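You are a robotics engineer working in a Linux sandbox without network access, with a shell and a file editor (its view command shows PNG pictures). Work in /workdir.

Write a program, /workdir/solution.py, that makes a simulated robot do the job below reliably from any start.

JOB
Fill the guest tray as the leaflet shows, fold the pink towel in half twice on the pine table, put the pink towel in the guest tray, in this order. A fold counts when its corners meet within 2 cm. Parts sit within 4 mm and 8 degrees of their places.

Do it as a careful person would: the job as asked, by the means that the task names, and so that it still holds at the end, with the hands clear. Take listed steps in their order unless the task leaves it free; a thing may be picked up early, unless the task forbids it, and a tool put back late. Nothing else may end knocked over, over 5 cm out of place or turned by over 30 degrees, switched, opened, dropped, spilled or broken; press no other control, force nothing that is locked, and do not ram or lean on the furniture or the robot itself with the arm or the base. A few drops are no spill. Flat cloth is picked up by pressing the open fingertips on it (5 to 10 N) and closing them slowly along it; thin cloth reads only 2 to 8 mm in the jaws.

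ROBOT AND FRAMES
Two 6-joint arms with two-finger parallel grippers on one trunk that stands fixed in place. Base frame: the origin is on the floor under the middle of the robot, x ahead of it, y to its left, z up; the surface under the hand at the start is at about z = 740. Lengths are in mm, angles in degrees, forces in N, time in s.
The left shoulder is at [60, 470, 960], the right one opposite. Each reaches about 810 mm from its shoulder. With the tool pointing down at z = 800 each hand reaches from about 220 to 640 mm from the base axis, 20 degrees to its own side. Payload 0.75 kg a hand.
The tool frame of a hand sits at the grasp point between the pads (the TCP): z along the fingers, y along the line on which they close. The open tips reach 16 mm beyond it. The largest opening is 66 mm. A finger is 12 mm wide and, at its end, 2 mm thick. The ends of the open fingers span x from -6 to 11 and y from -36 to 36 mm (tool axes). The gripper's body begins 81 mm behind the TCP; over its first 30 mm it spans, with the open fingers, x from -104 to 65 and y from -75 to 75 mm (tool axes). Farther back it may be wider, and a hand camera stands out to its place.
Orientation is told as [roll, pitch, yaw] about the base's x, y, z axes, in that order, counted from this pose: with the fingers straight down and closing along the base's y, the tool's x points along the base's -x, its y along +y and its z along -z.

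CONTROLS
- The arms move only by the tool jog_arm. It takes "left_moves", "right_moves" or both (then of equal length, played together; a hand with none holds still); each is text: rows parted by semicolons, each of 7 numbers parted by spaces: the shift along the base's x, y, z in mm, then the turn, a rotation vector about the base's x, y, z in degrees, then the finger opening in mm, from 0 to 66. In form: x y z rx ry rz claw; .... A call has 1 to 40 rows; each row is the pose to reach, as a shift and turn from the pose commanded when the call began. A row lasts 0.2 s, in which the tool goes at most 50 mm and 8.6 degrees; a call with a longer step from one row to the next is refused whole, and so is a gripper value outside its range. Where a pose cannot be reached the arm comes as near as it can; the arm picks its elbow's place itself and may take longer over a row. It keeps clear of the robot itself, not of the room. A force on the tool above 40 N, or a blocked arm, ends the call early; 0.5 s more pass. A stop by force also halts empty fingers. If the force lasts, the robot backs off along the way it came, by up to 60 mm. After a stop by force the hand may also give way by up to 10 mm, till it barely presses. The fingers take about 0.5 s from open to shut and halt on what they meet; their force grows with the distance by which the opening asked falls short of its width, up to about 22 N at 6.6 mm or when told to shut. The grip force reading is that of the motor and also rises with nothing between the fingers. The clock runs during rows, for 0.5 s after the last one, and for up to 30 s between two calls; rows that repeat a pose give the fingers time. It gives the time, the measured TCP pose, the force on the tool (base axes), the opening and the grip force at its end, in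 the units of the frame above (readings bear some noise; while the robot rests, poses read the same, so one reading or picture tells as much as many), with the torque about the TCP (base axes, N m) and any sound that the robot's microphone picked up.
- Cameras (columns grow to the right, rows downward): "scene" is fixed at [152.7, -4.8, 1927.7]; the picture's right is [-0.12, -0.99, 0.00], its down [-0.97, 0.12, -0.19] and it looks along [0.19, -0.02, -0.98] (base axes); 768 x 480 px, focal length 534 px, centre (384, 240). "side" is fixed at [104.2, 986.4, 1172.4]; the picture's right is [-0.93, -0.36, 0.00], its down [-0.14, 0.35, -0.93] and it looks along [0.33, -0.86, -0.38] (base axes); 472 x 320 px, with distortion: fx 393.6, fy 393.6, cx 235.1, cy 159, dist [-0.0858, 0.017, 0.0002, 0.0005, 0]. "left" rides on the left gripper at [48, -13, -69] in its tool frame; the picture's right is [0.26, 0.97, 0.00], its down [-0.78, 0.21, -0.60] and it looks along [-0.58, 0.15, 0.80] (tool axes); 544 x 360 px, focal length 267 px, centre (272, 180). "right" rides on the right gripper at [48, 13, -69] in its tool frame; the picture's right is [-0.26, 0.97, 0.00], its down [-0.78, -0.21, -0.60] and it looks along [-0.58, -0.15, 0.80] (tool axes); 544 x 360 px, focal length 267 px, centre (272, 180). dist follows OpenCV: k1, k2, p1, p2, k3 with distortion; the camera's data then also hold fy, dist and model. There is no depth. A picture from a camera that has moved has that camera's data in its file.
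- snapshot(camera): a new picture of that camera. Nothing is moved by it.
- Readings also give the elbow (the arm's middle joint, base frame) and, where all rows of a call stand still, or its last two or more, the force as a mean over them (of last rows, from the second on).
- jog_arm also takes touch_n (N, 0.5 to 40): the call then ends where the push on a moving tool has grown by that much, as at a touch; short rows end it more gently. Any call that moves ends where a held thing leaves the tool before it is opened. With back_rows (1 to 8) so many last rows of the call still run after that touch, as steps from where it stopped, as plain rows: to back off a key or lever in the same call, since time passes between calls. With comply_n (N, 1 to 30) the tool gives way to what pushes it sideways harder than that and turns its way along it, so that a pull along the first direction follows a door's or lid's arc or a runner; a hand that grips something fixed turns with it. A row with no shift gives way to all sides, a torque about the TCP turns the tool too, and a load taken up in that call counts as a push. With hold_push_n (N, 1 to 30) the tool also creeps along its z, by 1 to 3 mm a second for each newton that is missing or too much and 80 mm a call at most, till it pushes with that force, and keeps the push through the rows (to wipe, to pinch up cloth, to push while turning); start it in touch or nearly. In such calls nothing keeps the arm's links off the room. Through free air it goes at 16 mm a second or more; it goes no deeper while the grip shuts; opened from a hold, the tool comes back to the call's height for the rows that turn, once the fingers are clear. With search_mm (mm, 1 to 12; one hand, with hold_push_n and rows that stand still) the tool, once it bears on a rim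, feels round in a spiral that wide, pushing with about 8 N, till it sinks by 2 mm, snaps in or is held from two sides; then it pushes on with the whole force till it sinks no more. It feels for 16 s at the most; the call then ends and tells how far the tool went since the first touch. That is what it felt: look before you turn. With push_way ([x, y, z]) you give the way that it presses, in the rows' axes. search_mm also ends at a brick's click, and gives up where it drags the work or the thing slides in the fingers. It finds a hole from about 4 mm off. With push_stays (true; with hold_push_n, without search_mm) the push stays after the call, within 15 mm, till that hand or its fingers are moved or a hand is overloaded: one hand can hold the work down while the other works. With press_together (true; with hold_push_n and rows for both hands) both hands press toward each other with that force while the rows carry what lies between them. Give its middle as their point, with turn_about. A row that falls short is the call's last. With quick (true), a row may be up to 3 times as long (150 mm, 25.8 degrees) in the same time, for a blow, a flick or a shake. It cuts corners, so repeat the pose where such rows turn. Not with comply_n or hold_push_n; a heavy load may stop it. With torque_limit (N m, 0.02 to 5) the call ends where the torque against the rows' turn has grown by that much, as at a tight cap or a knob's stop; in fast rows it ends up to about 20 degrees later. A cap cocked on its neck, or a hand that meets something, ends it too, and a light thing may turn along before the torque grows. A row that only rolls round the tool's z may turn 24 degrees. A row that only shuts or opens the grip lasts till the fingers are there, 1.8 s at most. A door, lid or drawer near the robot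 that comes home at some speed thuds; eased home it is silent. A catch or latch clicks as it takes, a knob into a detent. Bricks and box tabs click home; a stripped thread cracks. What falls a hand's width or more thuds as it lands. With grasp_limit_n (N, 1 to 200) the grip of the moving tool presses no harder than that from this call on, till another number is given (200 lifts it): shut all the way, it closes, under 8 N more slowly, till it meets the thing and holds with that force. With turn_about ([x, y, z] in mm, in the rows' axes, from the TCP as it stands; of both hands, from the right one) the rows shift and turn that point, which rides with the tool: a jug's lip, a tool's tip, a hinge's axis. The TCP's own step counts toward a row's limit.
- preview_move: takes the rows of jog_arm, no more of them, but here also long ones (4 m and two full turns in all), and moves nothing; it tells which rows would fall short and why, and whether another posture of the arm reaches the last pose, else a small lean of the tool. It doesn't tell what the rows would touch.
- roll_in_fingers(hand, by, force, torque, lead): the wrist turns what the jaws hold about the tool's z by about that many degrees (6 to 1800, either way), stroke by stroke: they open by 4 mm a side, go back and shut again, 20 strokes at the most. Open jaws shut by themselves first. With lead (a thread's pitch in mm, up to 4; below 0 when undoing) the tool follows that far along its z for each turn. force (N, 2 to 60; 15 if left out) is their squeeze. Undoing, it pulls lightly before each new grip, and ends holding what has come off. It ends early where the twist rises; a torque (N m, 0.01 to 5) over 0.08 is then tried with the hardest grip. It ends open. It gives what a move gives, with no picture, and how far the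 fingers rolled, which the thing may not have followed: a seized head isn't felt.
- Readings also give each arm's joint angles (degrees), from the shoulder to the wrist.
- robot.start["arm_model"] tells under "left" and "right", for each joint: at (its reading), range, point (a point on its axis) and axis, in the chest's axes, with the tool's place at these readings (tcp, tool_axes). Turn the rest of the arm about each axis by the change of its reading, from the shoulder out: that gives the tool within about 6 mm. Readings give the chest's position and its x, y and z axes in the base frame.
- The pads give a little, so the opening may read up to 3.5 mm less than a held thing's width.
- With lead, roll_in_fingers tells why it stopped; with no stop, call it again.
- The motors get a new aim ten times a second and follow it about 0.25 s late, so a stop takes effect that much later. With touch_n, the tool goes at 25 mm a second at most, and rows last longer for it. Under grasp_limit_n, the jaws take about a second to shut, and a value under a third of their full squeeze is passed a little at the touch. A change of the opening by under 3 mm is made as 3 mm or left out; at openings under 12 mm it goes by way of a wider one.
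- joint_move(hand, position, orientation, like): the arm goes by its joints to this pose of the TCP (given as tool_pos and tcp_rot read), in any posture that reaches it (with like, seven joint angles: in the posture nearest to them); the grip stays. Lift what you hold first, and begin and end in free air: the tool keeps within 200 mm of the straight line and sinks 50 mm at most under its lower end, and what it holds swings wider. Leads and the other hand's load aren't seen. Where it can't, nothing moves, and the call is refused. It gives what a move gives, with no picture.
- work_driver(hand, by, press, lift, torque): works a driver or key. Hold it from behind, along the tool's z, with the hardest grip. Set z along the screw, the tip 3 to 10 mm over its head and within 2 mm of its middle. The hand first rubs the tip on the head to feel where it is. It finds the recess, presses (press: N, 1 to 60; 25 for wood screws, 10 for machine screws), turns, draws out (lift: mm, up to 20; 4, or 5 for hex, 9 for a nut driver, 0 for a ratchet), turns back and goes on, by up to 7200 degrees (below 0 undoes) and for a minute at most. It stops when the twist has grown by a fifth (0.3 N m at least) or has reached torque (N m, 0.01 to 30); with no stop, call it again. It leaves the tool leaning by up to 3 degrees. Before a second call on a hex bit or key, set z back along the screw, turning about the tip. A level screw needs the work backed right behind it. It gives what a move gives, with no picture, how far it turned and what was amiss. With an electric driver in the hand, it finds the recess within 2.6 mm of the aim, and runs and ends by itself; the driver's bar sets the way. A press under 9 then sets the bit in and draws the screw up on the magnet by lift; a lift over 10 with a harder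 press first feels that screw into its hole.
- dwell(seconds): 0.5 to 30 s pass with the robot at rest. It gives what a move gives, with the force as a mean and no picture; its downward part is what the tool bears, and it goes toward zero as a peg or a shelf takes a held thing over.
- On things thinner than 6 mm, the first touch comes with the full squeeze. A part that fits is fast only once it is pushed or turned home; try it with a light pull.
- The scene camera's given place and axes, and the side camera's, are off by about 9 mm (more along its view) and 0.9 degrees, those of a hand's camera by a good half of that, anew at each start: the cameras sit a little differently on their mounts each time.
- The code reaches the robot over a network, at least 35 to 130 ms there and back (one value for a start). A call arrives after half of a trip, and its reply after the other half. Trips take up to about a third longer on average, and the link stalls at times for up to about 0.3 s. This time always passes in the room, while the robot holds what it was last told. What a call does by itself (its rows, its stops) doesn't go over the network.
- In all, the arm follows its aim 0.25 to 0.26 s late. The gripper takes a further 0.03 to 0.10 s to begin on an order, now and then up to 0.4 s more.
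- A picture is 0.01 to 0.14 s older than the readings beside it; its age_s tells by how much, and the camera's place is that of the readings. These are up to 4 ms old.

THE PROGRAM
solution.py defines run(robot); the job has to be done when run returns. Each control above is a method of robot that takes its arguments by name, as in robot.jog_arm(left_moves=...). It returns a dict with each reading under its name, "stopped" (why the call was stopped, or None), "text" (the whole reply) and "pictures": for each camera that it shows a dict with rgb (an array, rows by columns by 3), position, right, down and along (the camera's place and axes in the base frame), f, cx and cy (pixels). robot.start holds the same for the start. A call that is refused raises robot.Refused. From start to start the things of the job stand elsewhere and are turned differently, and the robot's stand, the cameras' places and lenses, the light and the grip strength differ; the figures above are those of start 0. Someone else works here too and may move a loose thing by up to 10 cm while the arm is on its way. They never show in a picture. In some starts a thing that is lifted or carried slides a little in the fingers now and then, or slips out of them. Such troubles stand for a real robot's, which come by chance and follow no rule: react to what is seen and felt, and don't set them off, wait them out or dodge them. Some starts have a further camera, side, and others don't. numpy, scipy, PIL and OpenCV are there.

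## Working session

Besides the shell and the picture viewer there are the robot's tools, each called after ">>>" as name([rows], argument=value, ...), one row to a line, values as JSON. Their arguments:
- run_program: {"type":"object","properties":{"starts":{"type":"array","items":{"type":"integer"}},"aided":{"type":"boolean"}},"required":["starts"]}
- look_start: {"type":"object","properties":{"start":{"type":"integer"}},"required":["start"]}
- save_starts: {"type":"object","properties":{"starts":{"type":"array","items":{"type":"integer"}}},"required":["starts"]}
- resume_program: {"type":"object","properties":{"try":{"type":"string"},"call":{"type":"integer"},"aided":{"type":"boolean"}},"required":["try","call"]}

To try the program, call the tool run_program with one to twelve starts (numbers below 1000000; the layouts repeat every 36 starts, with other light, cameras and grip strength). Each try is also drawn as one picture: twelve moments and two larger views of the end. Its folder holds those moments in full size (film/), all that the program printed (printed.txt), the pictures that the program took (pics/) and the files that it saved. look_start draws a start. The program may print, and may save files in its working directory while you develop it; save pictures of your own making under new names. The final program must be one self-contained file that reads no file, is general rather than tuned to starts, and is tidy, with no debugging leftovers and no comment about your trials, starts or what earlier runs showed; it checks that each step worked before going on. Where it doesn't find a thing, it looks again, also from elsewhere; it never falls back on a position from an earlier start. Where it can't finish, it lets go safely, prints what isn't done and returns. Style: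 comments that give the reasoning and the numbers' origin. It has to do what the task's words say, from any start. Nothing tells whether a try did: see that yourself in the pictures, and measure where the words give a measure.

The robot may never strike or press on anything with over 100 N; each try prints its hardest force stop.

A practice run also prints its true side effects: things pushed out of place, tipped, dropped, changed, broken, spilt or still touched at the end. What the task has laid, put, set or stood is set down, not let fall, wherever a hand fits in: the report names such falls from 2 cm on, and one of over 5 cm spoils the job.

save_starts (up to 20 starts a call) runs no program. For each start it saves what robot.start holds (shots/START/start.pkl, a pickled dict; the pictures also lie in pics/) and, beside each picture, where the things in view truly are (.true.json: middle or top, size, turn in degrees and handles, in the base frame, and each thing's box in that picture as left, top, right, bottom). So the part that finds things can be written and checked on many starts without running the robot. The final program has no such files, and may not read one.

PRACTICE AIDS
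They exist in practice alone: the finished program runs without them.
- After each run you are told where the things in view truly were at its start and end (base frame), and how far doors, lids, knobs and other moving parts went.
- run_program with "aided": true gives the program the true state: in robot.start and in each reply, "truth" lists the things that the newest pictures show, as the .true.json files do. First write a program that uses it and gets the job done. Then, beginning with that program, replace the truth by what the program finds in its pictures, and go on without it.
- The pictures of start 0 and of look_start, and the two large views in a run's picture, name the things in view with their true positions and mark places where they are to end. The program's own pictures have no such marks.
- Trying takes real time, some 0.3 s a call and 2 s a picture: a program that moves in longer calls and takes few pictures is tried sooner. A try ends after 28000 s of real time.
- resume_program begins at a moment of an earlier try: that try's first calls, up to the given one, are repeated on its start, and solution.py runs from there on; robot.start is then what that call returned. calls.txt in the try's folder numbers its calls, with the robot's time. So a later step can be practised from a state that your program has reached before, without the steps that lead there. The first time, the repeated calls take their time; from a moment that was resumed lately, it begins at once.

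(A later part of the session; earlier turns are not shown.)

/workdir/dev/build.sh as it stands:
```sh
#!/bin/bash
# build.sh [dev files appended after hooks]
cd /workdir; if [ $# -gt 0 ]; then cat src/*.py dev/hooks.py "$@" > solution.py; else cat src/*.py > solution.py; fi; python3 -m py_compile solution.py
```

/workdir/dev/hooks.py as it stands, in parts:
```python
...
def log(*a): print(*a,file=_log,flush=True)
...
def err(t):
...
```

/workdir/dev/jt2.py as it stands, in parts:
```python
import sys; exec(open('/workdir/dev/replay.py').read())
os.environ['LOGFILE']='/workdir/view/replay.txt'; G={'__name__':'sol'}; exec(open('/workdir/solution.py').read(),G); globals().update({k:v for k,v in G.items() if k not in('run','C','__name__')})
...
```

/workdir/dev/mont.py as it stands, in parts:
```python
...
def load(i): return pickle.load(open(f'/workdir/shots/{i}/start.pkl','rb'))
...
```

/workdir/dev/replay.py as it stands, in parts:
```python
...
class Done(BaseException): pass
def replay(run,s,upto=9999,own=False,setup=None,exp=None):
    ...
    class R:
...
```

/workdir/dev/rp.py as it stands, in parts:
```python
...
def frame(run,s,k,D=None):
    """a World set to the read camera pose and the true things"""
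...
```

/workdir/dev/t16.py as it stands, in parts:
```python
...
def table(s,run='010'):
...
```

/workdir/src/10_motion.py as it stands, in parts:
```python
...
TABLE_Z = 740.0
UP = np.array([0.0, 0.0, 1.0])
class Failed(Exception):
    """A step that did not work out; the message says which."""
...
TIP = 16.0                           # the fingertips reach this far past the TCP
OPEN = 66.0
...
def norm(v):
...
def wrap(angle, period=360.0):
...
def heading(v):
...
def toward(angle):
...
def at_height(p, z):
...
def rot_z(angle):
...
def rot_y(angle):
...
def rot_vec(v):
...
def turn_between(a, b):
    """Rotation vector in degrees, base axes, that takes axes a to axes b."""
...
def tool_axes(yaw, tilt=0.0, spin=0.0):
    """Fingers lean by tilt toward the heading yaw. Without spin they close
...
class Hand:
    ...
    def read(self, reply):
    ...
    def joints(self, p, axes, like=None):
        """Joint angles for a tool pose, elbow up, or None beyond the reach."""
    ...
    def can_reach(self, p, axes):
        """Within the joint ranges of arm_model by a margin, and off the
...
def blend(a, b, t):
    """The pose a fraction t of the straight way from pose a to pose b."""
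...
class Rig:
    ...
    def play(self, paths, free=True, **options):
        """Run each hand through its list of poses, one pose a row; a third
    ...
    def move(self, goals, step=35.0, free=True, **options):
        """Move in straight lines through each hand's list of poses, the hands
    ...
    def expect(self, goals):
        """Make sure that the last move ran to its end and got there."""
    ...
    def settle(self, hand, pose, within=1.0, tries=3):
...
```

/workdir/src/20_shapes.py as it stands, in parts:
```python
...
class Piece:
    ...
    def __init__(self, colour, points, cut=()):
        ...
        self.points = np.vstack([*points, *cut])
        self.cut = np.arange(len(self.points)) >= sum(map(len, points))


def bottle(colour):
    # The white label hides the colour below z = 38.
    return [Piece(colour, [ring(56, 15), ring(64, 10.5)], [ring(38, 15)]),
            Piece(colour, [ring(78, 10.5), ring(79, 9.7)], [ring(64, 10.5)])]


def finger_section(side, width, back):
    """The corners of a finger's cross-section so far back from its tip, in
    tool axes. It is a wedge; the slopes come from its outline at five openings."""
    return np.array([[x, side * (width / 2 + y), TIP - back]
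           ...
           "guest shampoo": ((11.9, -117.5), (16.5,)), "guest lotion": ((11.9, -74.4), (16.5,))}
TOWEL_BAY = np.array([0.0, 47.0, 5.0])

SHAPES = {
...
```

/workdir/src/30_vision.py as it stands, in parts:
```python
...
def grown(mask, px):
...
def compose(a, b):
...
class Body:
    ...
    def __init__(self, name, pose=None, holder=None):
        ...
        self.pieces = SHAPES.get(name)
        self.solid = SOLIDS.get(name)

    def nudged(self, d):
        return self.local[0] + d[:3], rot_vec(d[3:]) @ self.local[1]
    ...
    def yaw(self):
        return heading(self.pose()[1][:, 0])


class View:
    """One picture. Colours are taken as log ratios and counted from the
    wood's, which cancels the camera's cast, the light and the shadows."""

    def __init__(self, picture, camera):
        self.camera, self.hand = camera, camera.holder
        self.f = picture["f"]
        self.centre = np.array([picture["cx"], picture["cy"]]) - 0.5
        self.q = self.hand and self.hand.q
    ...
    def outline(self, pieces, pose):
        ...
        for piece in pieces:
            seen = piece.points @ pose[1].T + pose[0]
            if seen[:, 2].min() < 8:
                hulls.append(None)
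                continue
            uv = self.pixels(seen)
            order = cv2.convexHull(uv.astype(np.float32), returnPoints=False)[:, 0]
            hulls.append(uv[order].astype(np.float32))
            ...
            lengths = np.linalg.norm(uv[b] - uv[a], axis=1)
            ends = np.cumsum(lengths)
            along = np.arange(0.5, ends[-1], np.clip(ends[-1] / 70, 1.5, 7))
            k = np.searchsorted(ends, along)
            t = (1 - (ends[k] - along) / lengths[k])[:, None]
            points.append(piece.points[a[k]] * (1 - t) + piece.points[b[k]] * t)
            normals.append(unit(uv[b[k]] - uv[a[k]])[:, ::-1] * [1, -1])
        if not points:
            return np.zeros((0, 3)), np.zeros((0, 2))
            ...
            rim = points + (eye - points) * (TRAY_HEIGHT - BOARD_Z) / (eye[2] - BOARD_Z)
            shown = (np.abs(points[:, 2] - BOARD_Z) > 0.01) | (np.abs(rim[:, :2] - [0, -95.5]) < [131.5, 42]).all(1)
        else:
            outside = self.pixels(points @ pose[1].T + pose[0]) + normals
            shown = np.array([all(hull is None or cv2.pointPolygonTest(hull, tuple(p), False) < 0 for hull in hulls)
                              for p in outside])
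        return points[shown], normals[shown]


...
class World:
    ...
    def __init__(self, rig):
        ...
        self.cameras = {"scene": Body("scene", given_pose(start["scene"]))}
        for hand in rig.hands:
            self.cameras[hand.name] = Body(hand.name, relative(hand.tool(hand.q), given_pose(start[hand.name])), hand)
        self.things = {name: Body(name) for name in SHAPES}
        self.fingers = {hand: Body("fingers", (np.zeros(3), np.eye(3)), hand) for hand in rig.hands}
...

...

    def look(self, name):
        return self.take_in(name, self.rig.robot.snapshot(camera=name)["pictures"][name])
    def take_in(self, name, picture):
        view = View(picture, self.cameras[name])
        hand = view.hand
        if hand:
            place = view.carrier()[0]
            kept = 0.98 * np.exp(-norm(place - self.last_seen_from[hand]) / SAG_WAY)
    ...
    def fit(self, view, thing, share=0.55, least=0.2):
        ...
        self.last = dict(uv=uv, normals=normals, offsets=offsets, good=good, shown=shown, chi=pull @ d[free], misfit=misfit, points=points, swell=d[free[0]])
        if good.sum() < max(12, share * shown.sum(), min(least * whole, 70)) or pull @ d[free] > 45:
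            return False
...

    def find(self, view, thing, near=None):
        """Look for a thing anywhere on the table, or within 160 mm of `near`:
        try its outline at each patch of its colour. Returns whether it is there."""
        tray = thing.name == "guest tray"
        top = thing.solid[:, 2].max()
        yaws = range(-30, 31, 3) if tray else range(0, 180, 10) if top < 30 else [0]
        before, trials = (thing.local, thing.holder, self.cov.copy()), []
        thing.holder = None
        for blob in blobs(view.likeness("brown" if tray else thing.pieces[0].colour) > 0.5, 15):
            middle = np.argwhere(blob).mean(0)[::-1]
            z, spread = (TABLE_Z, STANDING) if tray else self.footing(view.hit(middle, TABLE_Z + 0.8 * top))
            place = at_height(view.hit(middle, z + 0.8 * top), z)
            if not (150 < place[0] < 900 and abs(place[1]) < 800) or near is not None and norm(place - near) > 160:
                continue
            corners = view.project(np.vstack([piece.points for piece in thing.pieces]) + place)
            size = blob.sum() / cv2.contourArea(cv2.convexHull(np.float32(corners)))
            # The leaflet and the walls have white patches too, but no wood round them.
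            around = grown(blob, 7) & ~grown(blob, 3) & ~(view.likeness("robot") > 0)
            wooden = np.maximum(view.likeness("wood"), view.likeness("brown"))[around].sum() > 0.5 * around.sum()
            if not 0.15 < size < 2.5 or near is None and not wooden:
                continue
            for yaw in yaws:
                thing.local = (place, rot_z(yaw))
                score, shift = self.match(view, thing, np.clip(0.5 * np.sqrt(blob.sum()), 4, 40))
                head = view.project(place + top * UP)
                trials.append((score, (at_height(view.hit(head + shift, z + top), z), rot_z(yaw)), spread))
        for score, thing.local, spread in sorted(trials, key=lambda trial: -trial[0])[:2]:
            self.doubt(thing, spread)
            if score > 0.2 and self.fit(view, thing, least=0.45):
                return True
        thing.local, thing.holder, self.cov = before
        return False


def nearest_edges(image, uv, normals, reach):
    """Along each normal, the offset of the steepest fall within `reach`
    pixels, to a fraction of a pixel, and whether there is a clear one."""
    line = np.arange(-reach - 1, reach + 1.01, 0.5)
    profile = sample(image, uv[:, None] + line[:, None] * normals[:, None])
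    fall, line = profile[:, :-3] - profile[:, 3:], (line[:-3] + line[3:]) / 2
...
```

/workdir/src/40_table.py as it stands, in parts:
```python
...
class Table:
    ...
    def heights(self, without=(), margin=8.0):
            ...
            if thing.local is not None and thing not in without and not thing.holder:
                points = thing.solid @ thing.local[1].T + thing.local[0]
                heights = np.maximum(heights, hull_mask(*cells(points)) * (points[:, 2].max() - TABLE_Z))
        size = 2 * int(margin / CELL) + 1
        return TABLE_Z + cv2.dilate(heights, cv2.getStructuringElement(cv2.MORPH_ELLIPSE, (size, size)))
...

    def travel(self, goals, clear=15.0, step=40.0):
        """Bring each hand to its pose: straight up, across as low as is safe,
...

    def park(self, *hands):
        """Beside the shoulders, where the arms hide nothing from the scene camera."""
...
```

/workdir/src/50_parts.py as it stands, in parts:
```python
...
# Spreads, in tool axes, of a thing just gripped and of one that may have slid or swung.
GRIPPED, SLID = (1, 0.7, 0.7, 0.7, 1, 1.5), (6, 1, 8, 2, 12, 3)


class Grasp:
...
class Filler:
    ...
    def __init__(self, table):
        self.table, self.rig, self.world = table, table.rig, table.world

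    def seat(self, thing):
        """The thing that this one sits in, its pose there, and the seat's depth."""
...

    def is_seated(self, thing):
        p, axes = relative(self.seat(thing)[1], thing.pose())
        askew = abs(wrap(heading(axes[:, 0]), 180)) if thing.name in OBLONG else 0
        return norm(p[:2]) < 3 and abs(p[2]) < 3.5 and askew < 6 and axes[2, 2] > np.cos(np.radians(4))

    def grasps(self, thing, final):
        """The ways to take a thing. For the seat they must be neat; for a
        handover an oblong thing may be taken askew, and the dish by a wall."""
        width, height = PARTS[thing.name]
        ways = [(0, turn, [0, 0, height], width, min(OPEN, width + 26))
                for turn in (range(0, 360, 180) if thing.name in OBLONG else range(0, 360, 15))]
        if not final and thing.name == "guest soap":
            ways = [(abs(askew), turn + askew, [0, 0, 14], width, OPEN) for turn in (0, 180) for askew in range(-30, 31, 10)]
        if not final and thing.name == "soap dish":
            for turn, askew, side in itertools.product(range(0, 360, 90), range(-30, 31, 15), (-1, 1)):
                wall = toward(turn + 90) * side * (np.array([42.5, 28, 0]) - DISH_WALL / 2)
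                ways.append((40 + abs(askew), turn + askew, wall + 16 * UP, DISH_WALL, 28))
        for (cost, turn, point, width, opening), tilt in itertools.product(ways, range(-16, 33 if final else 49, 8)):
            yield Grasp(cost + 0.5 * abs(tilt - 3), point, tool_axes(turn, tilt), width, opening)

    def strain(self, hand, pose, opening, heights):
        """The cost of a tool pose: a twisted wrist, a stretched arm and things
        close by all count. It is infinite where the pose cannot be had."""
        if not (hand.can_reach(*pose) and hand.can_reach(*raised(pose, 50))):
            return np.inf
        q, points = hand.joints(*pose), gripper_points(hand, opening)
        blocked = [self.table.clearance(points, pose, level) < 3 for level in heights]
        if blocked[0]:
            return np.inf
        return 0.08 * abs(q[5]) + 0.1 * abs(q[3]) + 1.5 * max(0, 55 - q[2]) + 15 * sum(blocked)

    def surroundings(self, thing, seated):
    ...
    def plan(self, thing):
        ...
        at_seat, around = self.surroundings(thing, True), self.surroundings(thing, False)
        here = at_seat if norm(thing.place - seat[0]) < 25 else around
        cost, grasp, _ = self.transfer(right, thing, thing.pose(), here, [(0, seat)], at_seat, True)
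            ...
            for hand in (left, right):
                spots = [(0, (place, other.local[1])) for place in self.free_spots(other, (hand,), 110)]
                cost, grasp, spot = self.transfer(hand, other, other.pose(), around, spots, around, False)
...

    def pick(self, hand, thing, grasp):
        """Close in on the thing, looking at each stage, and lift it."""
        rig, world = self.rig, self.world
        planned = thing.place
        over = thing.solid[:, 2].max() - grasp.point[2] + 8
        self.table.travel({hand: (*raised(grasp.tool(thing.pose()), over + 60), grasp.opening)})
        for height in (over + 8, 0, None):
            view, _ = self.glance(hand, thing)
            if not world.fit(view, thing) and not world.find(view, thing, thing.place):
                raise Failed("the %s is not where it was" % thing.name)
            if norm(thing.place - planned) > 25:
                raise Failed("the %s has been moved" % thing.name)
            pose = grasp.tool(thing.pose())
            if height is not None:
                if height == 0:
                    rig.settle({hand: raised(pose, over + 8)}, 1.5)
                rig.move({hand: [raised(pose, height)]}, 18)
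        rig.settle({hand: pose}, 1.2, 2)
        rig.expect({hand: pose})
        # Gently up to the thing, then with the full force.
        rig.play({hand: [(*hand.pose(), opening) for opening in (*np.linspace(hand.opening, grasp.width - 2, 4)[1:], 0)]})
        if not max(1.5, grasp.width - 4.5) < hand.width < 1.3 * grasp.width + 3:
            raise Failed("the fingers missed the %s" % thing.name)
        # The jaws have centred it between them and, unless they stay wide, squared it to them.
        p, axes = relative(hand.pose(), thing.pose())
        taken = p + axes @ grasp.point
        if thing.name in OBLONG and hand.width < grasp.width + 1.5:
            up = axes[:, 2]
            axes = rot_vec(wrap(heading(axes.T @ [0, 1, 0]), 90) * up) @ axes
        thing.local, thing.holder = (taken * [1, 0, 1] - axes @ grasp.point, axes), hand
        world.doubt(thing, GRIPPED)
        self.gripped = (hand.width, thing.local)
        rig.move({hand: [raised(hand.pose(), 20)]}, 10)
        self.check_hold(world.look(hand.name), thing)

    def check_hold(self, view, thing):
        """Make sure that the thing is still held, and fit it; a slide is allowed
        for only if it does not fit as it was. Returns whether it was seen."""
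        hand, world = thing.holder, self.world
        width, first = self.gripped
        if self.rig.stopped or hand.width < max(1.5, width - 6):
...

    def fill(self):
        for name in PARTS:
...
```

View /workdir/view/a.png

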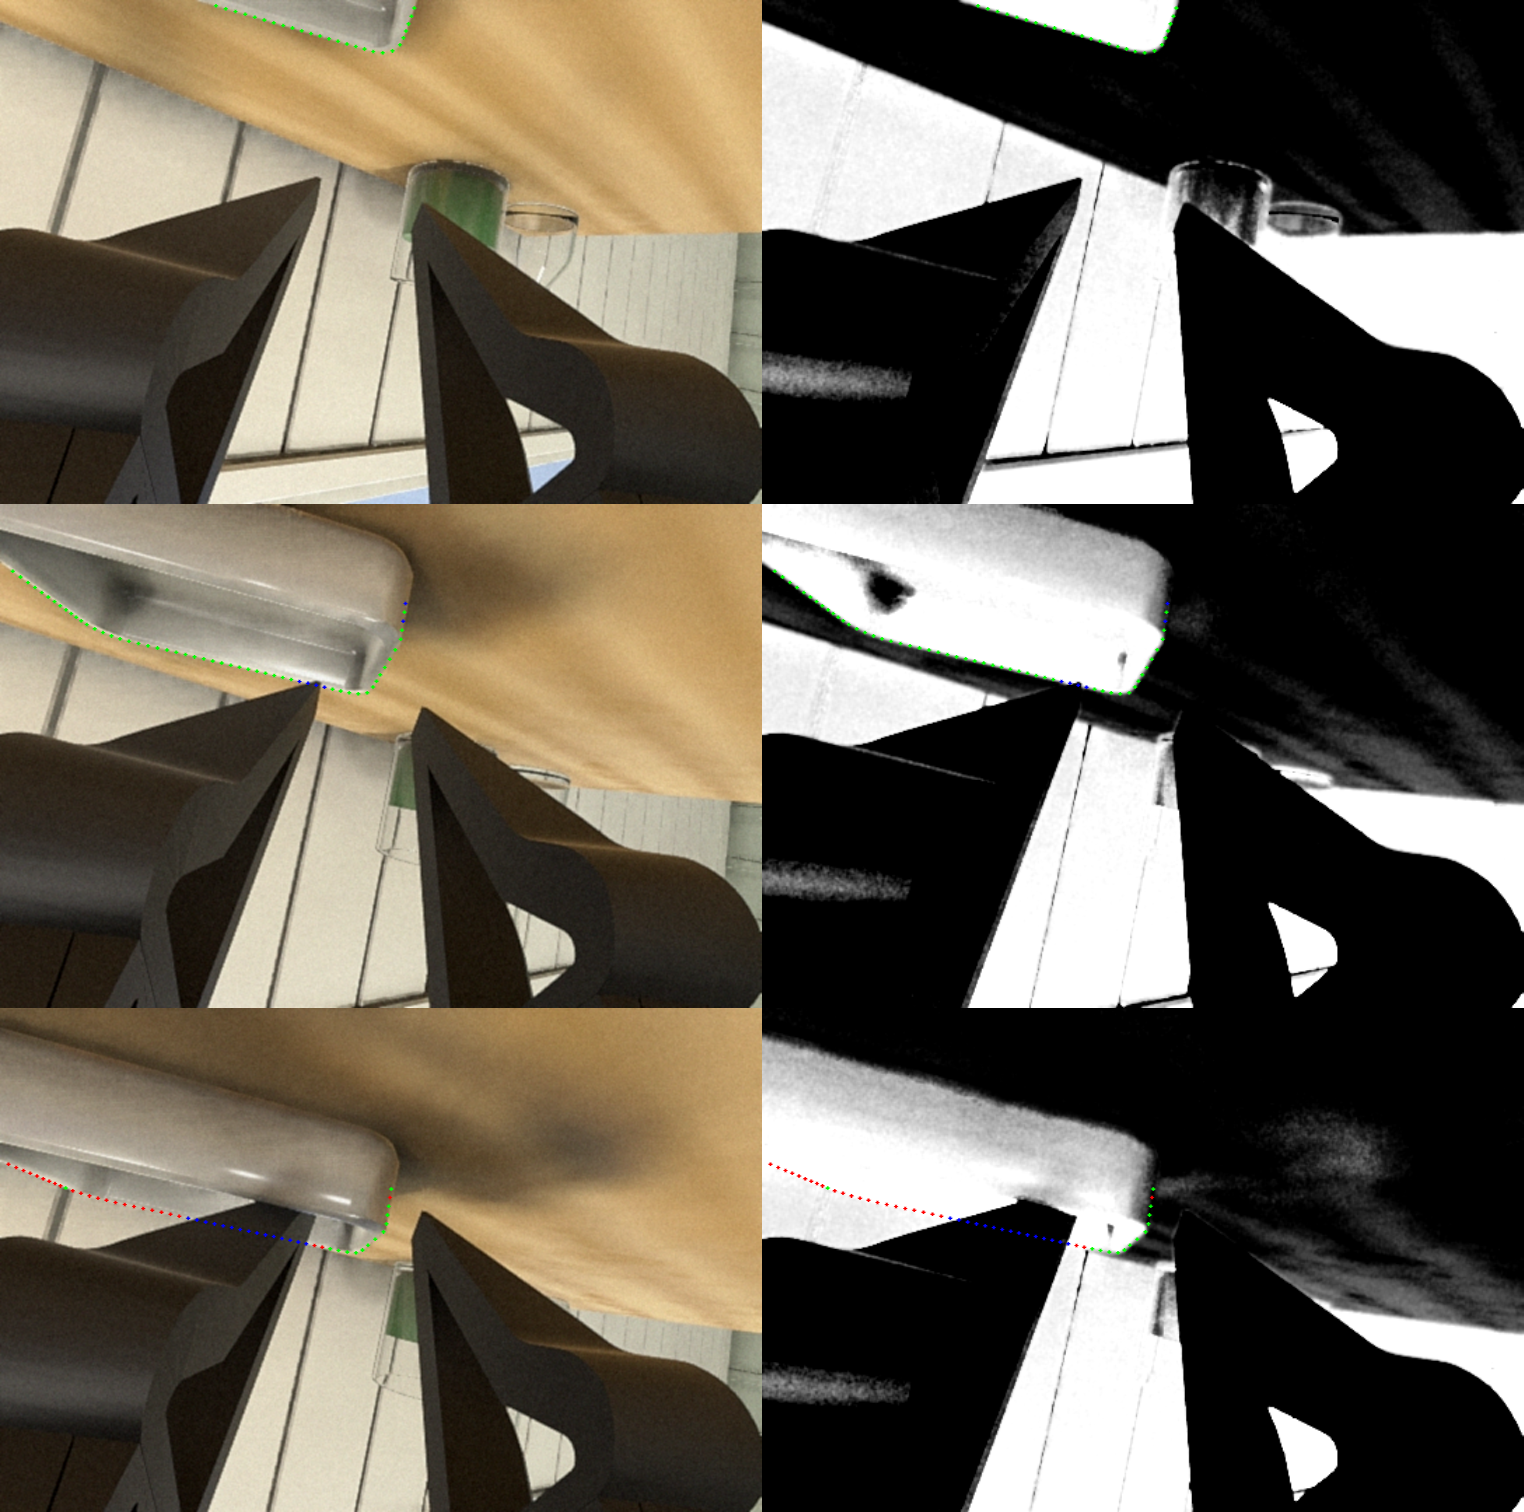

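```bash
cd /workdir && python3 - <<'EOF'
def sub(f,a,b,n=1):
    s=open(f).read(); assert s.count(a)>=1,(f,a); open(f,'w').write(s.replace(a,b) if n==0 else s.replace(a,b,n))
def between(f,a,b,new):
    s=open(f).read(); i=s.index(a); j=s.index(b,i) if b else len(s); open(f,'w').write(s[:i]+new+s[j:])
f='src/30_vision.py'
sub(f,'''            seen = piece.points @ pose[1].T + pose[0]
            if seen[:, 2].min() < 8:
                hulls.append(None)
                continue
            uv = self.pixels(seen)
''','''            piece = piece.beyond(pose[1][2], 8 - pose[0][2])
            if piece is None:
                continue
            uv = self.pixels(piece.points @ pose[1].T + pose[0])
''')
sub(f,'''            t = (1 - (ends[k] - along) / lengths[k])[:, None]
''','''            t = (1 - (ends[k] - along) / lengths[k])[:, None]
            near, far = (piece.points[end[k]] @ pose[1][2:].T + pose[0][2] for end in (a, b))
            t = t * near / (t * near + (1 - t) * far)    # evenly spaced in the picture
''')
sub(f,'all(hull is None or cv2.point','all(cv2.point')
sub(f,'''        view = View(picture, self.cameras[name])
        hand = view.hand
        if hand:
''','''        hand = self.cameras[name].holder
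        if hand:
            # The camera's pose is told more finely, and later, than the tool's.
            p, axes = compose(given_pose(picture), inverse(self.told_mounts[hand]))
            command, q = hand.q + hand.lag, hand.joints(p + hand.shift, axes, hand.q)
            if q is not None and np.abs(q - hand.q).max() < 1:
                hand.q, hand.lag = q, command - q
        view = View(picture, self.cameras[name])
        if hand:
''')
sub(f,'''        for hand in rig.hands:
            self.cameras[hand.name] = Body(hand.name, relative(hand.tool(hand.q), given_pose(start[hand.name])), hand)
''','''        self.told_mounts = {hand: relative(hand.tool(hand.q), given_pose(start[hand.name])) for hand in rig.hands}
        self.cameras.update({hand.name: Body(hand.name, mount, hand) for hand, mount in self.told_mounts.items()})
''')
sub(f,'''    def look(self, name):''','''    def loosen(self, thing, spread):
        """Allow for a thing having been nudged."""
        self.cov[self.block[thing], self.block[thing]] += np.diag(np.square(spread))

    def look(self, name):''')
between(f,'    def find(self, view','def nearest_edges','''    def find(self, view, thing, near=None):
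        """Look for a thing anywhere on the table, or within 160 mm of `near`:
        try its outline at each patch of its colour. Returns whether it is there."""
        tray = thing.name == "guest tray"
        top = thing.solid[:, 2].max()
        if top < 30:
            stances = [rot_z(yaw) for yaw in (range(-30, 31, 3) if tray else range(0, 180, 10))]
        else:    # a round thing that has been in a hand may have toppled
            stances = [np.eye(3)] + [rot_z(yaw) @ rot_y(90) for yaw in range(0, 360 * thing.handled, 12)]
        before, trials = (thing.local, thing.holder, self.cov.copy()), []
        thing.holder = None
        for blob in blobs(view.likeness("brown" if tray else thing.pieces[0].colour) > 0.5, 15):
            middle = np.argwhere(blob).mean(0)[::-1]
            z, spread = (TABLE_Z, STANDING) if tray else self.footing(view.hit(middle, TABLE_Z + 0.8 * top))
            place = at_height(view.hit(middle, z + 0.8 * top), z)
            if not (150 < place[0] < 900 and abs(place[1]) < 800) or near is not None and norm(place - near) > 160:
                continue
            corners = view.project(np.vstack([piece.points for piece in thing.pieces]) + place)
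            size = blob.sum() / cv2.contourArea(cv2.convexHull(np.float32(corners)))
            # The leaflet and the walls have white patches too, but no wood round them.
            around = grown(blob, 7) & ~grown(blob, 3) & ~(view.likeness("robot") > 0)
            wooden = np.max([view.likeness(colour) for colour in ("wood", "brown", "pink")], 0)[around].sum() > 0.5 * around.sum()
            if not 0.15 < size < 2.5 or near is None and not wooden:
                continue
            for axes in stances:
                head = 0.8 * top * axes[:, 2]
                height = z + head[2] - (thing.solid @ axes[2]).min()
                thing.local = (view.hit(middle, height) - head, axes)
                score, shift = self.match(view, thing, np.clip(0.5 * np.sqrt(blob.sum()), 4, 40))
                trials.append((score * (1 if axes[2, 2] > 0.5 else 0.9), (view.hit(middle + shift, height) - head, axes), spread))
        for score, thing.local, spread in sorted(trials, key=lambda trial: -trial[0])[:2]:
            self.doubt(thing, spread)
            if score > 0.2 and self.fit(view, thing, least=0.45):
                return True
        thing.local, thing.holder, self.cov = before
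        return False


''')
sub(f,'''        self.solid = SOLIDS.get(name)
''','''        self.solid = SOLIDS.get(name)
        self.handled = False
''')
sub(f,'''        return heading(self.pose()[1][:, 0])
''','''        return heading(self.pose()[1][:, 0])

    @property
    def upright(self):
        return self.pose()[1][2, 2] > 0.7

    def corners(self):
        """The points of its solid, in the base frame."""
        p, axes = self.pose()
        return self.solid @ axes.T + p
''')
f='src/20_shapes.py'
sub(f,'''>= sum(map(len, points))
''','''>= sum(map(len, points))

    def beyond(self, normal, level):
        """What is left of it beyond a plane, or None."""
        depth = self.points @ normal - level
        if depth.min() >= 0 or depth.max() <= 0:
            return self if depth.min() >= 0 else None
        kept, lost = depth > 0, depth <= 0
        t = (depth[kept, None] / (depth[kept, None] - depth[lost]))[..., None]
        crossings = (self.points[kept, None] * (1 - t) + self.points[lost] * t).reshape(-1, 3)
        return Piece(self.colour, [self.points[kept & ~self.cut]], [self.points[kept & self.cut], crossings])
''')
sub(f,'''TOWEL_BAY = np.array([0.0, 47.0, 5.0])
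''','''# The two compartments inside the walls: the middle of each one's floor, and its half sizes.
BOARD = (np.array([0.0, -95.5, BOARD_Z]), np.array([131.5, 42.0]))
TOWEL_BAY = (np.array([0.0, 47.0, POCKET_Z]), np.array([133.0, 92.0]))
''')
sub('src/30_vision.py','(np.abs(rim[:, :2] - [0, -95.5]) < [131.5, 42]).all(1)','(np.abs(rim - BOARD[0])[:, :2] < BOARD[1]).all(1)')
f='src/40_table.py'
sub(f,'''                points = thing.solid @ thing.local[1].T + thing.local[0]
                heights = np.maximum(heights, hull_mask(*cells(points)) * (points[:, 2].max() - TABLE_Z))
''','''                own = hull_mask(*cells(thing.corners())) * (thing.corners()[:, 2].max() - TABLE_Z)
                for middle, half in (BOARD, TOWEL_BAY) if thing is self.tray else ():
                    own[hull_mask(*cells((ring(0, *half, 1) + middle) @ thing.local[1].T + thing.place))] = middle[2]
                heights = np.maximum(heights, own)
''')
between(f,'    def travel(self','    def park(self','''    def route(self, hand, goal, clear, heights):
        """Three poses on one level that lead to over the goal. The level is as
        low as is safe, and a load goes round tall things, so that it falls least if it slips."""
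        points, start = self.bulk(hand), hand.pose()
        half = hand.between(start, goal, 0.5)
        ways = [half]
        if any(thing.holder is hand for thing in self.things.values()):
            inland = ndimage.binary_erosion(self.top, iterations=8)[::10, ::10]
            spots = [at_height(spot, half[0][2]) for spot in GROUND[::10, ::10][inland]]
            ways += [(spot, half[1]) for spot in spots if norm(spot - half[0]) < 0.6 * norm(goal[0] - start[0])
                     and hand.can_reach(spot, half[1])]
        routes = []
        for via in ways:
            poses = [blend(a, b, t) for a, b in ((start, via), (via, goal)) for t in np.linspace(0, 1, 25)]
            level = max(pose[0][2] + clear - self.clearance(points, pose, heights) for pose in poses)
            routes.append((level + 0.1 * (norm(via[0] - start[0]) + norm(goal[0] - via[0])),
                           [raised(pose, max(0, level - pose[0][2])) for pose in (start, via, goal)]))
        return min(routes, key=lambda route: route[0])[1]

    def travel(self, goals, clear=15.0, step=40.0):
        """Bring each hand to its pose: straight up, across, and straight down."""
        heights = self.heights(margin=16)
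        self.rig.move({hand: self.route(hand, goal, clear, heights) + [goal] for hand, goal in goals.items()}, step)
        self.rig.expect(goals)

''')
f='src/50_parts.py'
sub(f,'''        self.table, self.rig, self.world = table, table.rig, table.world
''','''        self.table, self.rig, self.world = table, table.rig, table.world
        self.gripped = 0.0                   # the opening at which the last thing was taken
''')
between(f,'    def is_seated','    def strain','''    def is_seated(self, thing):
        """Judged at its top, which is what the pictures show and which tells a lean too."""
        p, axes = relative(self.seat(thing)[1], thing.pose())
        off = p + thing.solid[:, 2].max() * (axes[:, 2] - UP)
        askew = abs(wrap(heading(axes[:, 0]), 180)) if thing.name in OBLONG else 0
        return norm(off[:2]) < (3.2 if thing.name in OBLONG else 4.5) and abs(off[2]) < 3 and askew < 6

    def grasps(self, thing, final):
        """The ways to take a thing. For the seat they must be neat; for a
        handover an oblong thing may be taken askew, and the dish by a wall."""
        width, height = PARTS[thing.name]
        turns, tilts = range(0, 360, 180 if thing.name in OBLONG else 15), range(-16, 33 if final else 49, 8)
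        if thing.name == "guest soap" and norm(thing.place - self.seat(thing)[1][0]) < 15:
            height, tilts = 24.5, (0,)       # in the dish, only its top can be had
        if not thing.upright:
            # The jaws close level across it, and the tool leans one way to take it and the other way to stand it up.
            up = heading(thing.pose()[1][2])
            yield from (Grasp(0.3 * abs(tilt - 45), [0, 0, height], tool_axes(up + 90 + 90 * side, side * tilt), width, OPEN)
                        for side in (-1, 1) for tilt in range(20, 81, 5) if not final)
            return
        ways = [(0, turn, [0, 0, height], width, min(OPEN, width + 26)) for turn in turns]
        if not final and thing.name == "guest soap" and len(tilts) > 1:
            ways = [(abs(askew), turn + askew, [0, 0, 14], width, OPEN) for turn in turns for askew in range(-30, 31, 10)]
        if not final and thing.name == "soap dish":
            for turn, askew, side in itertools.product(range(0, 360, 90), range(-30, 31, 15), (-1, 1)):
                wall = toward(turn + 90) * side * (np.array([42.5, 28, 0]) - DISH_WALL / 2)
                ways.append((40 + abs(askew), turn + askew, wall + 16 * UP, DISH_WALL, 28))
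        for (cost, turn, point, width, opening), tilt in itertools.product(ways, tilts):
            yield Grasp(cost + 0.5 * abs(tilt - 3), point, tool_axes(turn, tilt), width, opening)

''')
sub(f,'''        here = at_seat if norm(thing.place - seat[0]) < 25 else around''','''        here = at_seat if norm(thing.place - seat[0]) < 15 and thing.upright else around''')
sub(f,'''spots = [(0, (place, other.local[1])) for''','''spots = [(0, (place, rot_z(other.yaw))) for''')
between(f,'    def pick(self','    def fill(self','''    def pick(self, hand, thing, grasp):
        """Close in on the thing, looking twice on the way, and lift it."""
        rig, world = self.rig, self.world
        planned = thing.pose()
        pose = grasp.tool(planned)
        over = thing.corners()[:, 2].max() - (pose[0] + pose[1] @ PAD)[2] + 16
        self.table.travel({hand: (pose[0] + (over + 10) * UP - 45 * pose[1][:, 2], pose[1], grasp.opening)})
        for height in (over, 0):
            view, _ = self.glance(hand, thing)
            if not self.table.follow(view, thing, thing.place):
                raise Failed("the %s is not where it was" % thing.name)
            if norm(thing.place - planned[0]) > 25 or thing.pose()[1][:, 2] @ planned[1][:, 2] < 0.9:
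                raise Failed("the %s has been moved" % thing.name)
            pose = grasp.tool(thing.pose())
            if height == 0:
                rig.settle(hand, raised(pose, over), max(1.5, (grasp.opening - grasp.width) / 5))
            rig.move({hand: [raised(pose, height)]}, 18)
        rig.settle(hand, pose, 1.5, 2)
        rig.expect({hand: pose})
        # Gently up to the thing, then with the full force.
        rig.play({hand: [(*hand.pose(), opening) for opening in (*np.linspace(hand.opening, grasp.width - 2, 4)[1:], 0)]}, False)
        thing.handled = True
        if not max(1.5, grasp.width - 4.5) < hand.width < 1.3 * grasp.width + 3:
            world.loosen(thing, NUDGED)
            raise Failed("the fingers missed the %s" % thing.name)
        # The jaws have centred it between them and, unless they stay wide, squared it to them.
        p, axes = relative(hand.pose(), thing.pose())
        taken = p + axes @ grasp.point
        if thing.name in OBLONG and hand.width < grasp.width + 1.5:
            axes = rot_vec(wrap(heading(axes.T @ [0, 1, 0]), 90) * axes[:, 2]) @ axes
        thing.local, thing.holder = (taken * [1, 0, 1] - axes @ grasp.point, axes), hand
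        world.doubt(thing, GRIPPED)
        self.gripped = hand.width
        rig.move({hand: [raised(hand.pose(), 15 if thing.upright else 40)]}, 8)
        self.check_hold(world.look(hand.name), thing)

    def check_hold(self, view, thing):
        """Make sure that the thing is still held, and fit it; a slide is allowed
        for only if it does not fit as it was. Returns whether it was seen."""
        hand, world = thing.holder, self.world
        if self.rig.stopped or hand.width < max(1.5, self.gripped - 6):
            raise Failed("the %s has slipped" % thing.name)
        first = thing.local
        for spread in (None, SLID):
            if spread:
                world.doubt(thing, spread)
            if world.fit(view, thing, 0.7):
                log('   hold',hand.width,relative(first,thing.local)[0],turn_between(first[1],thing.local[1]))
                return True
        log('   hold unseen',hand.width)
        return False

    def carrying(self, thing, target):
        """The tool pose that brings the held thing to the target pose."""
        return compose(target, inverse(thing.local))

    def let_go(self, hand, thing, opening, fall=0.0):
        """Open where the thing stands, rise clear of it, and see it stand."""
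        thing.local, thing.holder = (thing.place - fall * UP, rot_z(thing.yaw)), None
        self.rig.grip({hand: min(OPEN, hand.width + opening)})
        rise = thing.corners()[:, 2].max() - hand.place[2] + TIP
        self.rig.move({hand: [raised(hand.pose(), max(rise, 0) + 25)]}, 12)
        z, spread = self.world.footing(thing.place)
        if z == TABLE_Z:
            thing.local = (at_height(thing.place, z), thing.local[1])
        self.world.doubt(thing, np.minimum(spread, (4, 4, 2, 2, 2, 4)))
        self.table.follow(self.glance(hand, thing)[0], thing, thing.place)

    def set_down(self, hand, thing, spot):
        self.table.travel({hand: raised(self.carrying(thing, spot), 15)}, 12, 28)
        self.check_hold(self.glance(hand)[0], thing)
        self.rig.move({hand: [raised(self.carrying(thing, spot), height) for height in (6, -3)]}, 6, free=False)
        self.let_go(hand, thing, 24)

    def insert(self, hand, thing):
        """Steer the thing over its seat by the hand's camera, which shows both, and lower it in."""
        rig, world, tray = self.rig, self.world, self.table.tray
        _, seat, depth = self.seat(thing)
        heights = self.surroundings(thing, True)
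        turn = np.argmin([self.strain(hand, self.carrying(thing, pose), hand.width + 10, heights) for pose in self.turns(thing, seat)])
        inside = [tray] + [other for other in map(self.table.things.get, PARTS) if other.local is not None and self.is_seated(other)]

        def over(height, aside=0):
            p, axes = self.turns(thing, self.seat(thing)[1])[turn]
            return self.carrying(thing, (p + aside + height * UP, axes))

        def look():
            view, fitted = self.glance(hand)
            if not self.check_hold(view, thing):
                raise Failed("the %s does not show in the hand" % thing.name)
            return fitted

        self.table.travel({hand: over(max(depth + 14, 32))}, 12, 28)
        if tray not in look() and not world.fit(world.look("scene"), tray):
            raise Failed("the tray is not where it was")
        # The fingers don't fit in beside the soap: it is let go with their tips just over the dish's rim.
        tips = -(thing.local[1].T @ (thing.local[0] - TIP * UP))[2]
        fall = max(1.0, depth + 4.5 - tips) if thing.name == "guest soap" else 0.0
        for aside in [np.zeros(3)] * 2 + [1.8 * toward(angle) for angle in (180, 0, 60, 240, 120, 300)]:
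            rig.move({hand: [over(height, aside) for height in (depth + 18, depth + 3)]}, 8)
            look()
            rig.settle(hand, over(depth + 3, aside), 0.9)
            log('   above',relative(self.seat(thing)[1],thing.pose())[0])
            rig.move({hand: [over(fall or -2.5, aside)]}, 3, free=bool(fall))
            if fall:
                rig.settle(hand, over(fall), 1.3)
            for other in inside:
                world.loosen(other, NUDGED)
            look()
            log('   down',relative(self.seat(thing)[1],thing.pose())[0],fall)
            if thing.place[2] - self.seat(thing)[1][0][2] < fall + (4 if fall else 2.3):
                self.let_go(hand, thing, 10, fall)
                log('   released',relative(self.seat(thing)[1],thing.pose())[0])
                return
        raise Failed("the %s does not go into its seat" % thing.name)

    def put_aside(self, hand, thing):
        """Stand a held thing on the bare table, right below it if there is room."""
        if hand.width < self.gripped - 6:
            # Only a bottle's cap is that much narrower; its middle is 72 mm up.
            p, axes = thing.local
            thing.local = (p + axes[:, 2] * (axes[:, 2] @ (PAD - p) - 72), axes)
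            self.gripped = hand.width
        heights = self.surroundings(thing, False)
        places = [at_height(thing.place, TABLE_Z)] + self.free_spots(thing, (hand,), 30)
        spots = [(self.strain(hand, self.carrying(thing, pose), hand.width + 24, heights) + 0.5 * norm(place - thing.place), pose)
                 for place in places for pose in self.turns(thing, (place, rot_z(thing.yaw)))
                 if self.table.clearance(thing.solid, raised(pose, 1), heights[1]) > 0 and self.table.top[cells(place)]]
        self.set_down(hand, thing, min(spots, key=lambda spot: spot[0])[1])

    def recover(self):
        """After a mishap: put down what is still held, and open."""
        for thing in self.table.things.values():
            hand = thing.holder
            if hand and hand.width > 1.5 and not self.rig.stopped:
                try:
                    self.put_aside(hand, thing)
                except (Failed, ValueError) as failure:
                    log('FAILED aside',failure)
            if thing.holder:
                z, spread = self.world.footing(thing.place)
                thing.local, thing.holder = (at_height(thing.place, z), rot_z(thing.yaw)), None
                self.world.doubt(thing, spread)
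        for hand in self.rig.hands:
            if hand.opening == 0:
                self.rig.grip({hand: min(OPEN, hand.width + 12)})

    def bring(self, thing):
        trouble = "it keeps being moved"
        for _ in range(14):
            view = self.table.overview()
            seen = [other for other in self.table.things.values() if self.table.follow(view, other)]
            if thing in seen and self.is_seated(thing):
                return
            try:
                if thing.local is None:
                    raise Failed("it is not to be seen")
                hand, taken, grasp, spot = self.plan(thing)
                log('PLAN',taken.name,hand.name,'tilt %.0f'%np.degrees(np.arccos(-grasp.local[1][2,2])),'w',grasp.width,'spot',spot and spot[0],'' if thing in seen else 'UNSEEN','' if taken.upright else 'LYING')
                self.pick(hand, taken, grasp)
                if spot:
                    self.set_down(hand, taken, spot)
                else:
                    self.insert(hand, thing)
            except Failed as failure:
                trouble = str(failure)
                log('FAILED',trouble)
                self.recover()
        raise Failed("the %s is not in its place: %s" % (thing.name, trouble))

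''')
sub(f,'''GRIPPED, SLID = (1, 0.7, 0.7, 0.7, 1, 1.5), (6, 1, 8, 2, 12, 3)
''','''GRIPPED, SLID = (1, 0.7, 0.7, 0.7, 1, 1.5), (6, 1, 8, 2, 12, 3)
NUDGED = (1.5, 1.5, 0, 0, 0, 0.5)        # in base axes, of a thing that may have been touched
''')
EOF
cat > dev/exp4.py <<'EOF'
@guarded
def run(robot):
    T=Table(robot)
    T.survey(); Filler(T).fill(); v=T.overview()
    for t in T.things.values(): T.follow(v,t); log('END',t.name,err(t))
    print('time',T.rig.time)
EOF
cat > dev/endcheck.py <<'EOF'
# endcheck.py run: true offsets of the parts from their seats at the last call
import sys,glob,pickle,numpy as np
P={"soap dish":(-78,-95.9,755),"tumbler":(89.8,-95.9,789),"guest shampoo":(11.9,-117.5,784),"guest lotion":(11.9,-74.4,784)}
for d in sorted(glob.glob(f'/workdir/runs/{sys.argv[1]}_start*'),key=lambda d:int(d.split('start')[1])):
    C=pickle.load(open(d+'/calls.pkl','rb')); T={}; T0=None
    for n,k,r in C:
        for t in r.get('truth') or []:
            if 'top' not in t: T[t['name']]=t
        if T0 is None and 'guest tray' in T: T0=T['guest tray']
    tr=T['guest tray']; a=np.radians(tr['yaw']+90); R=np.array([[np.cos(a),-np.sin(a)],[np.sin(a),np.cos(a)]]); o=[]
    for n,p in P.items():
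        c=np.array(T[n]['centre']); o.append('%s %.0f/%.0f'%(n[-4:],np.linalg.norm(c[:2]-tr['centre'][:2]-R@p[:2]),c[2]-p[2]))
    c=np.array(T['guest soap']['centre'])-T['soap dish']['centre']; o.append('soap %.1f/%.0f/%.0fdeg'%(np.linalg.norm(c[:2]),c[2]-6,(T['guest soap']['yaw']-T['soap dish']['yaw']+90)%180-90))
    L=open(d+'/log.txt').read()
    print(d.split('_')[-1],*o,'tray moved %.0f'%np.linalg.norm(np.array(tr['centre'])-T0['centre']),'plans',L.count('PLAN'),'fails',L.count('FAILED'),'t',[r['time'] for n,k,r in C if 'time' in r][-1],sep='  ')
EOF
dev/build.sh dev/exp4.py && python3 - <<'EOF'
exec(open('/workdir/dev/replay.py').read())
import time; t=time.time()
G=replay('013',0,57); print(time.time()-t)
EOF
tail -22 view/replay.txt
```

```text
CRASH IndexError('index -1 is out of bounds for axis 0 with size 0')
6.570422649383545
    self.bring(self.table.things[name])
    ~~~~~~~~~~^^^^^^^^^^^^^^^^^^^^^^^^^
  File "solution.py", line 1359, in bring
    self.pick(hand, taken, grasp)
    ~~~~~~~~~^^^^^^^^^^^^^^^^^^^^
  File "solution.py", line 1208, in pick
    view, _ = self.glance(hand, thing)
              ~~~~~~~~~~~^^^^^^^^^^^^^
  File "solution.py", line 1197, in glance
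    and self.world.fit(view, other, least=0.12 if other is self.table.tray else 0.35)]
        ~~~~~~~~~~~~~~^^^^^^^^^^^^^^^^^^^^^^^^^^^^^^^^^^^^^^^^^^^^^^^^^^^^^^^^^^^^^^^
  File "solution.py", line 1406, in _log_fit
    self.last=None; ok=_fit(self,view,thing,*a,**k); L=self.last
                       ~~~~^^^^^^^^^^^^^^^^^^^^^^^^
  File "solution.py", line 744, in fit
    points, normals = view.outline(thing.pieces, pose)
                      ~~~~~~~~~~~~^^^^^^^^^^^^^^^^^^^^
  File "solution.py", line 583, in outline
    along = np.arange(0.5, ends[-1], np.clip(ends[-1] / 70, 1.5, 7))
                           ~~~~^^^^
IndexError: index -1 is out of bounds for axis 0 with size 0
```

```bash
cd /workdir && python3 - <<'EOF'
def sub(f,a,b,n=1):
    s=open(f).read(); assert s.count(a)>=1,(f,a); open(f,'w').write(s.replace(a,b) if n==0 else s.replace(a,b,n))
f='src/30_vision.py'
sub(f,'''            ends = np.cumsum(lengths)
            along = np.arange(0.5, ends[-1], np.clip(ends[-1] / 70, 1.5, 7))
''','''            ends = np.cumsum(lengths)
            along = np.arange(0.5, lengths.sum() - 0.1, np.clip(lengths.sum() / 70, 1.5, 7))
''')
sub(f,'min(least * whole, 70)','min(least * whole, 45)')
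sub(f,'''                              for p in outside])''','''                              for p in outside], bool)''')
EOF
cat > dev/ed.py <<'EOF'
def sub(f,a,b,n=1):
    f='/workdir/src/'+f; s=open(f).read(); assert s.count(a)>=1,(f,a); open(f,'w').write(s.replace(a,b) if n==0 else s.replace(a,b,n))
def between(f,a,b,new):
    f='/workdir/src/'+f; s=open(f).read(); i=s.index(a); j=s.index(b,i) if b else len(s); open(f,'w').write(s[:i]+new+s[j:])
EOF
dev/build.sh dev/exp4.py && python3 - <<'EOF'
exec(open('/workdir/dev/replay.py').read())
import time; t=time.time()
G=replay('013',0,57); print(time.time()-t)
EOF
tail -22 view/replay.txt
```

```text
FAILED the left hand fell short of its aim
4.963814973831177
   fit guest shampoo True 66/66/91 chi 1.2 sd 0.32 err [-3.4  1.4 -0.6] tilt 0.0/0
   fit guest lotion True 46/46/46 chi 2.0 sd 0.28 err [-0.9  2.9 -0.4] tilt 0.1/0
LOOK 10 right t=25.1 call 19
   fit guest tray True 254/266/309 chi 10.0 sd 0.35 err [ 2.6 -1.1 -0.1] yaw 0.3 tilt 0.3/0
LOOK 11 scene t=28.6 call 21
   fit guest tray True 237/254/254 chi 0.6 sd 0.21 err [ 2.4 -0.4 -0.1] yaw 0.3 tilt 0.3/0
   fit soap dish True 42/42/42 chi 0.2 sd 0.16 err [-2.4  4.1 -0. ] yaw 0.9 tilt 0.0/0
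   fit guest soap True 63/66/66 chi 0.6 sd 0.30 err [-3.3  3.4 -0.2] yaw 0.9 tilt 0.0/0
   fit tumbler True 35/35/35 chi 3.2 sd 0.15 err [-2.6  2.9 -0. ] tilt 0.1/0
   fit guest shampoo True 27/27/27 chi 0.5 sd 0.36 err [-3.1  1.  -0.6] tilt 0.0/0
   fit guest lotion True 25/25/25 chi 0.3 sd 0.24 err [-1.   2.6 -0.4] tilt 0.1/0
PLAN soap dish left tilt 0 w 56 spot [264. -48. 740.]  
LOOK 12 left t=32.8 call 23
   fit soap dish True 55/55/55 chi 0.6 sd 0.14 err [-2.4  3.7 -0. ] yaw 0.8 tilt 0.0/0
LOOK 13 left t=34.4 call 25
   fit soap dish True 79/79/79 chi 0.8 sd 0.18 err [-2.4  3.5  0. ] yaw 0.8 tilt 0.1/0
LOOK 14 left t=35.5 call 29
   fit soap dish True 85/85/94 chi 0.2 sd 0.28 err [-2.3  3.3 -0. ] yaw 0.7 tilt 0.3/0
   hold 65.9 [-0.3 -0.1  0.1] [-0.   0.2  0.1]
FAILED the left hand fell short of its aim
FAILED aside the left hand fell short of its aim
FAILED the left hand fell short of its aim
```

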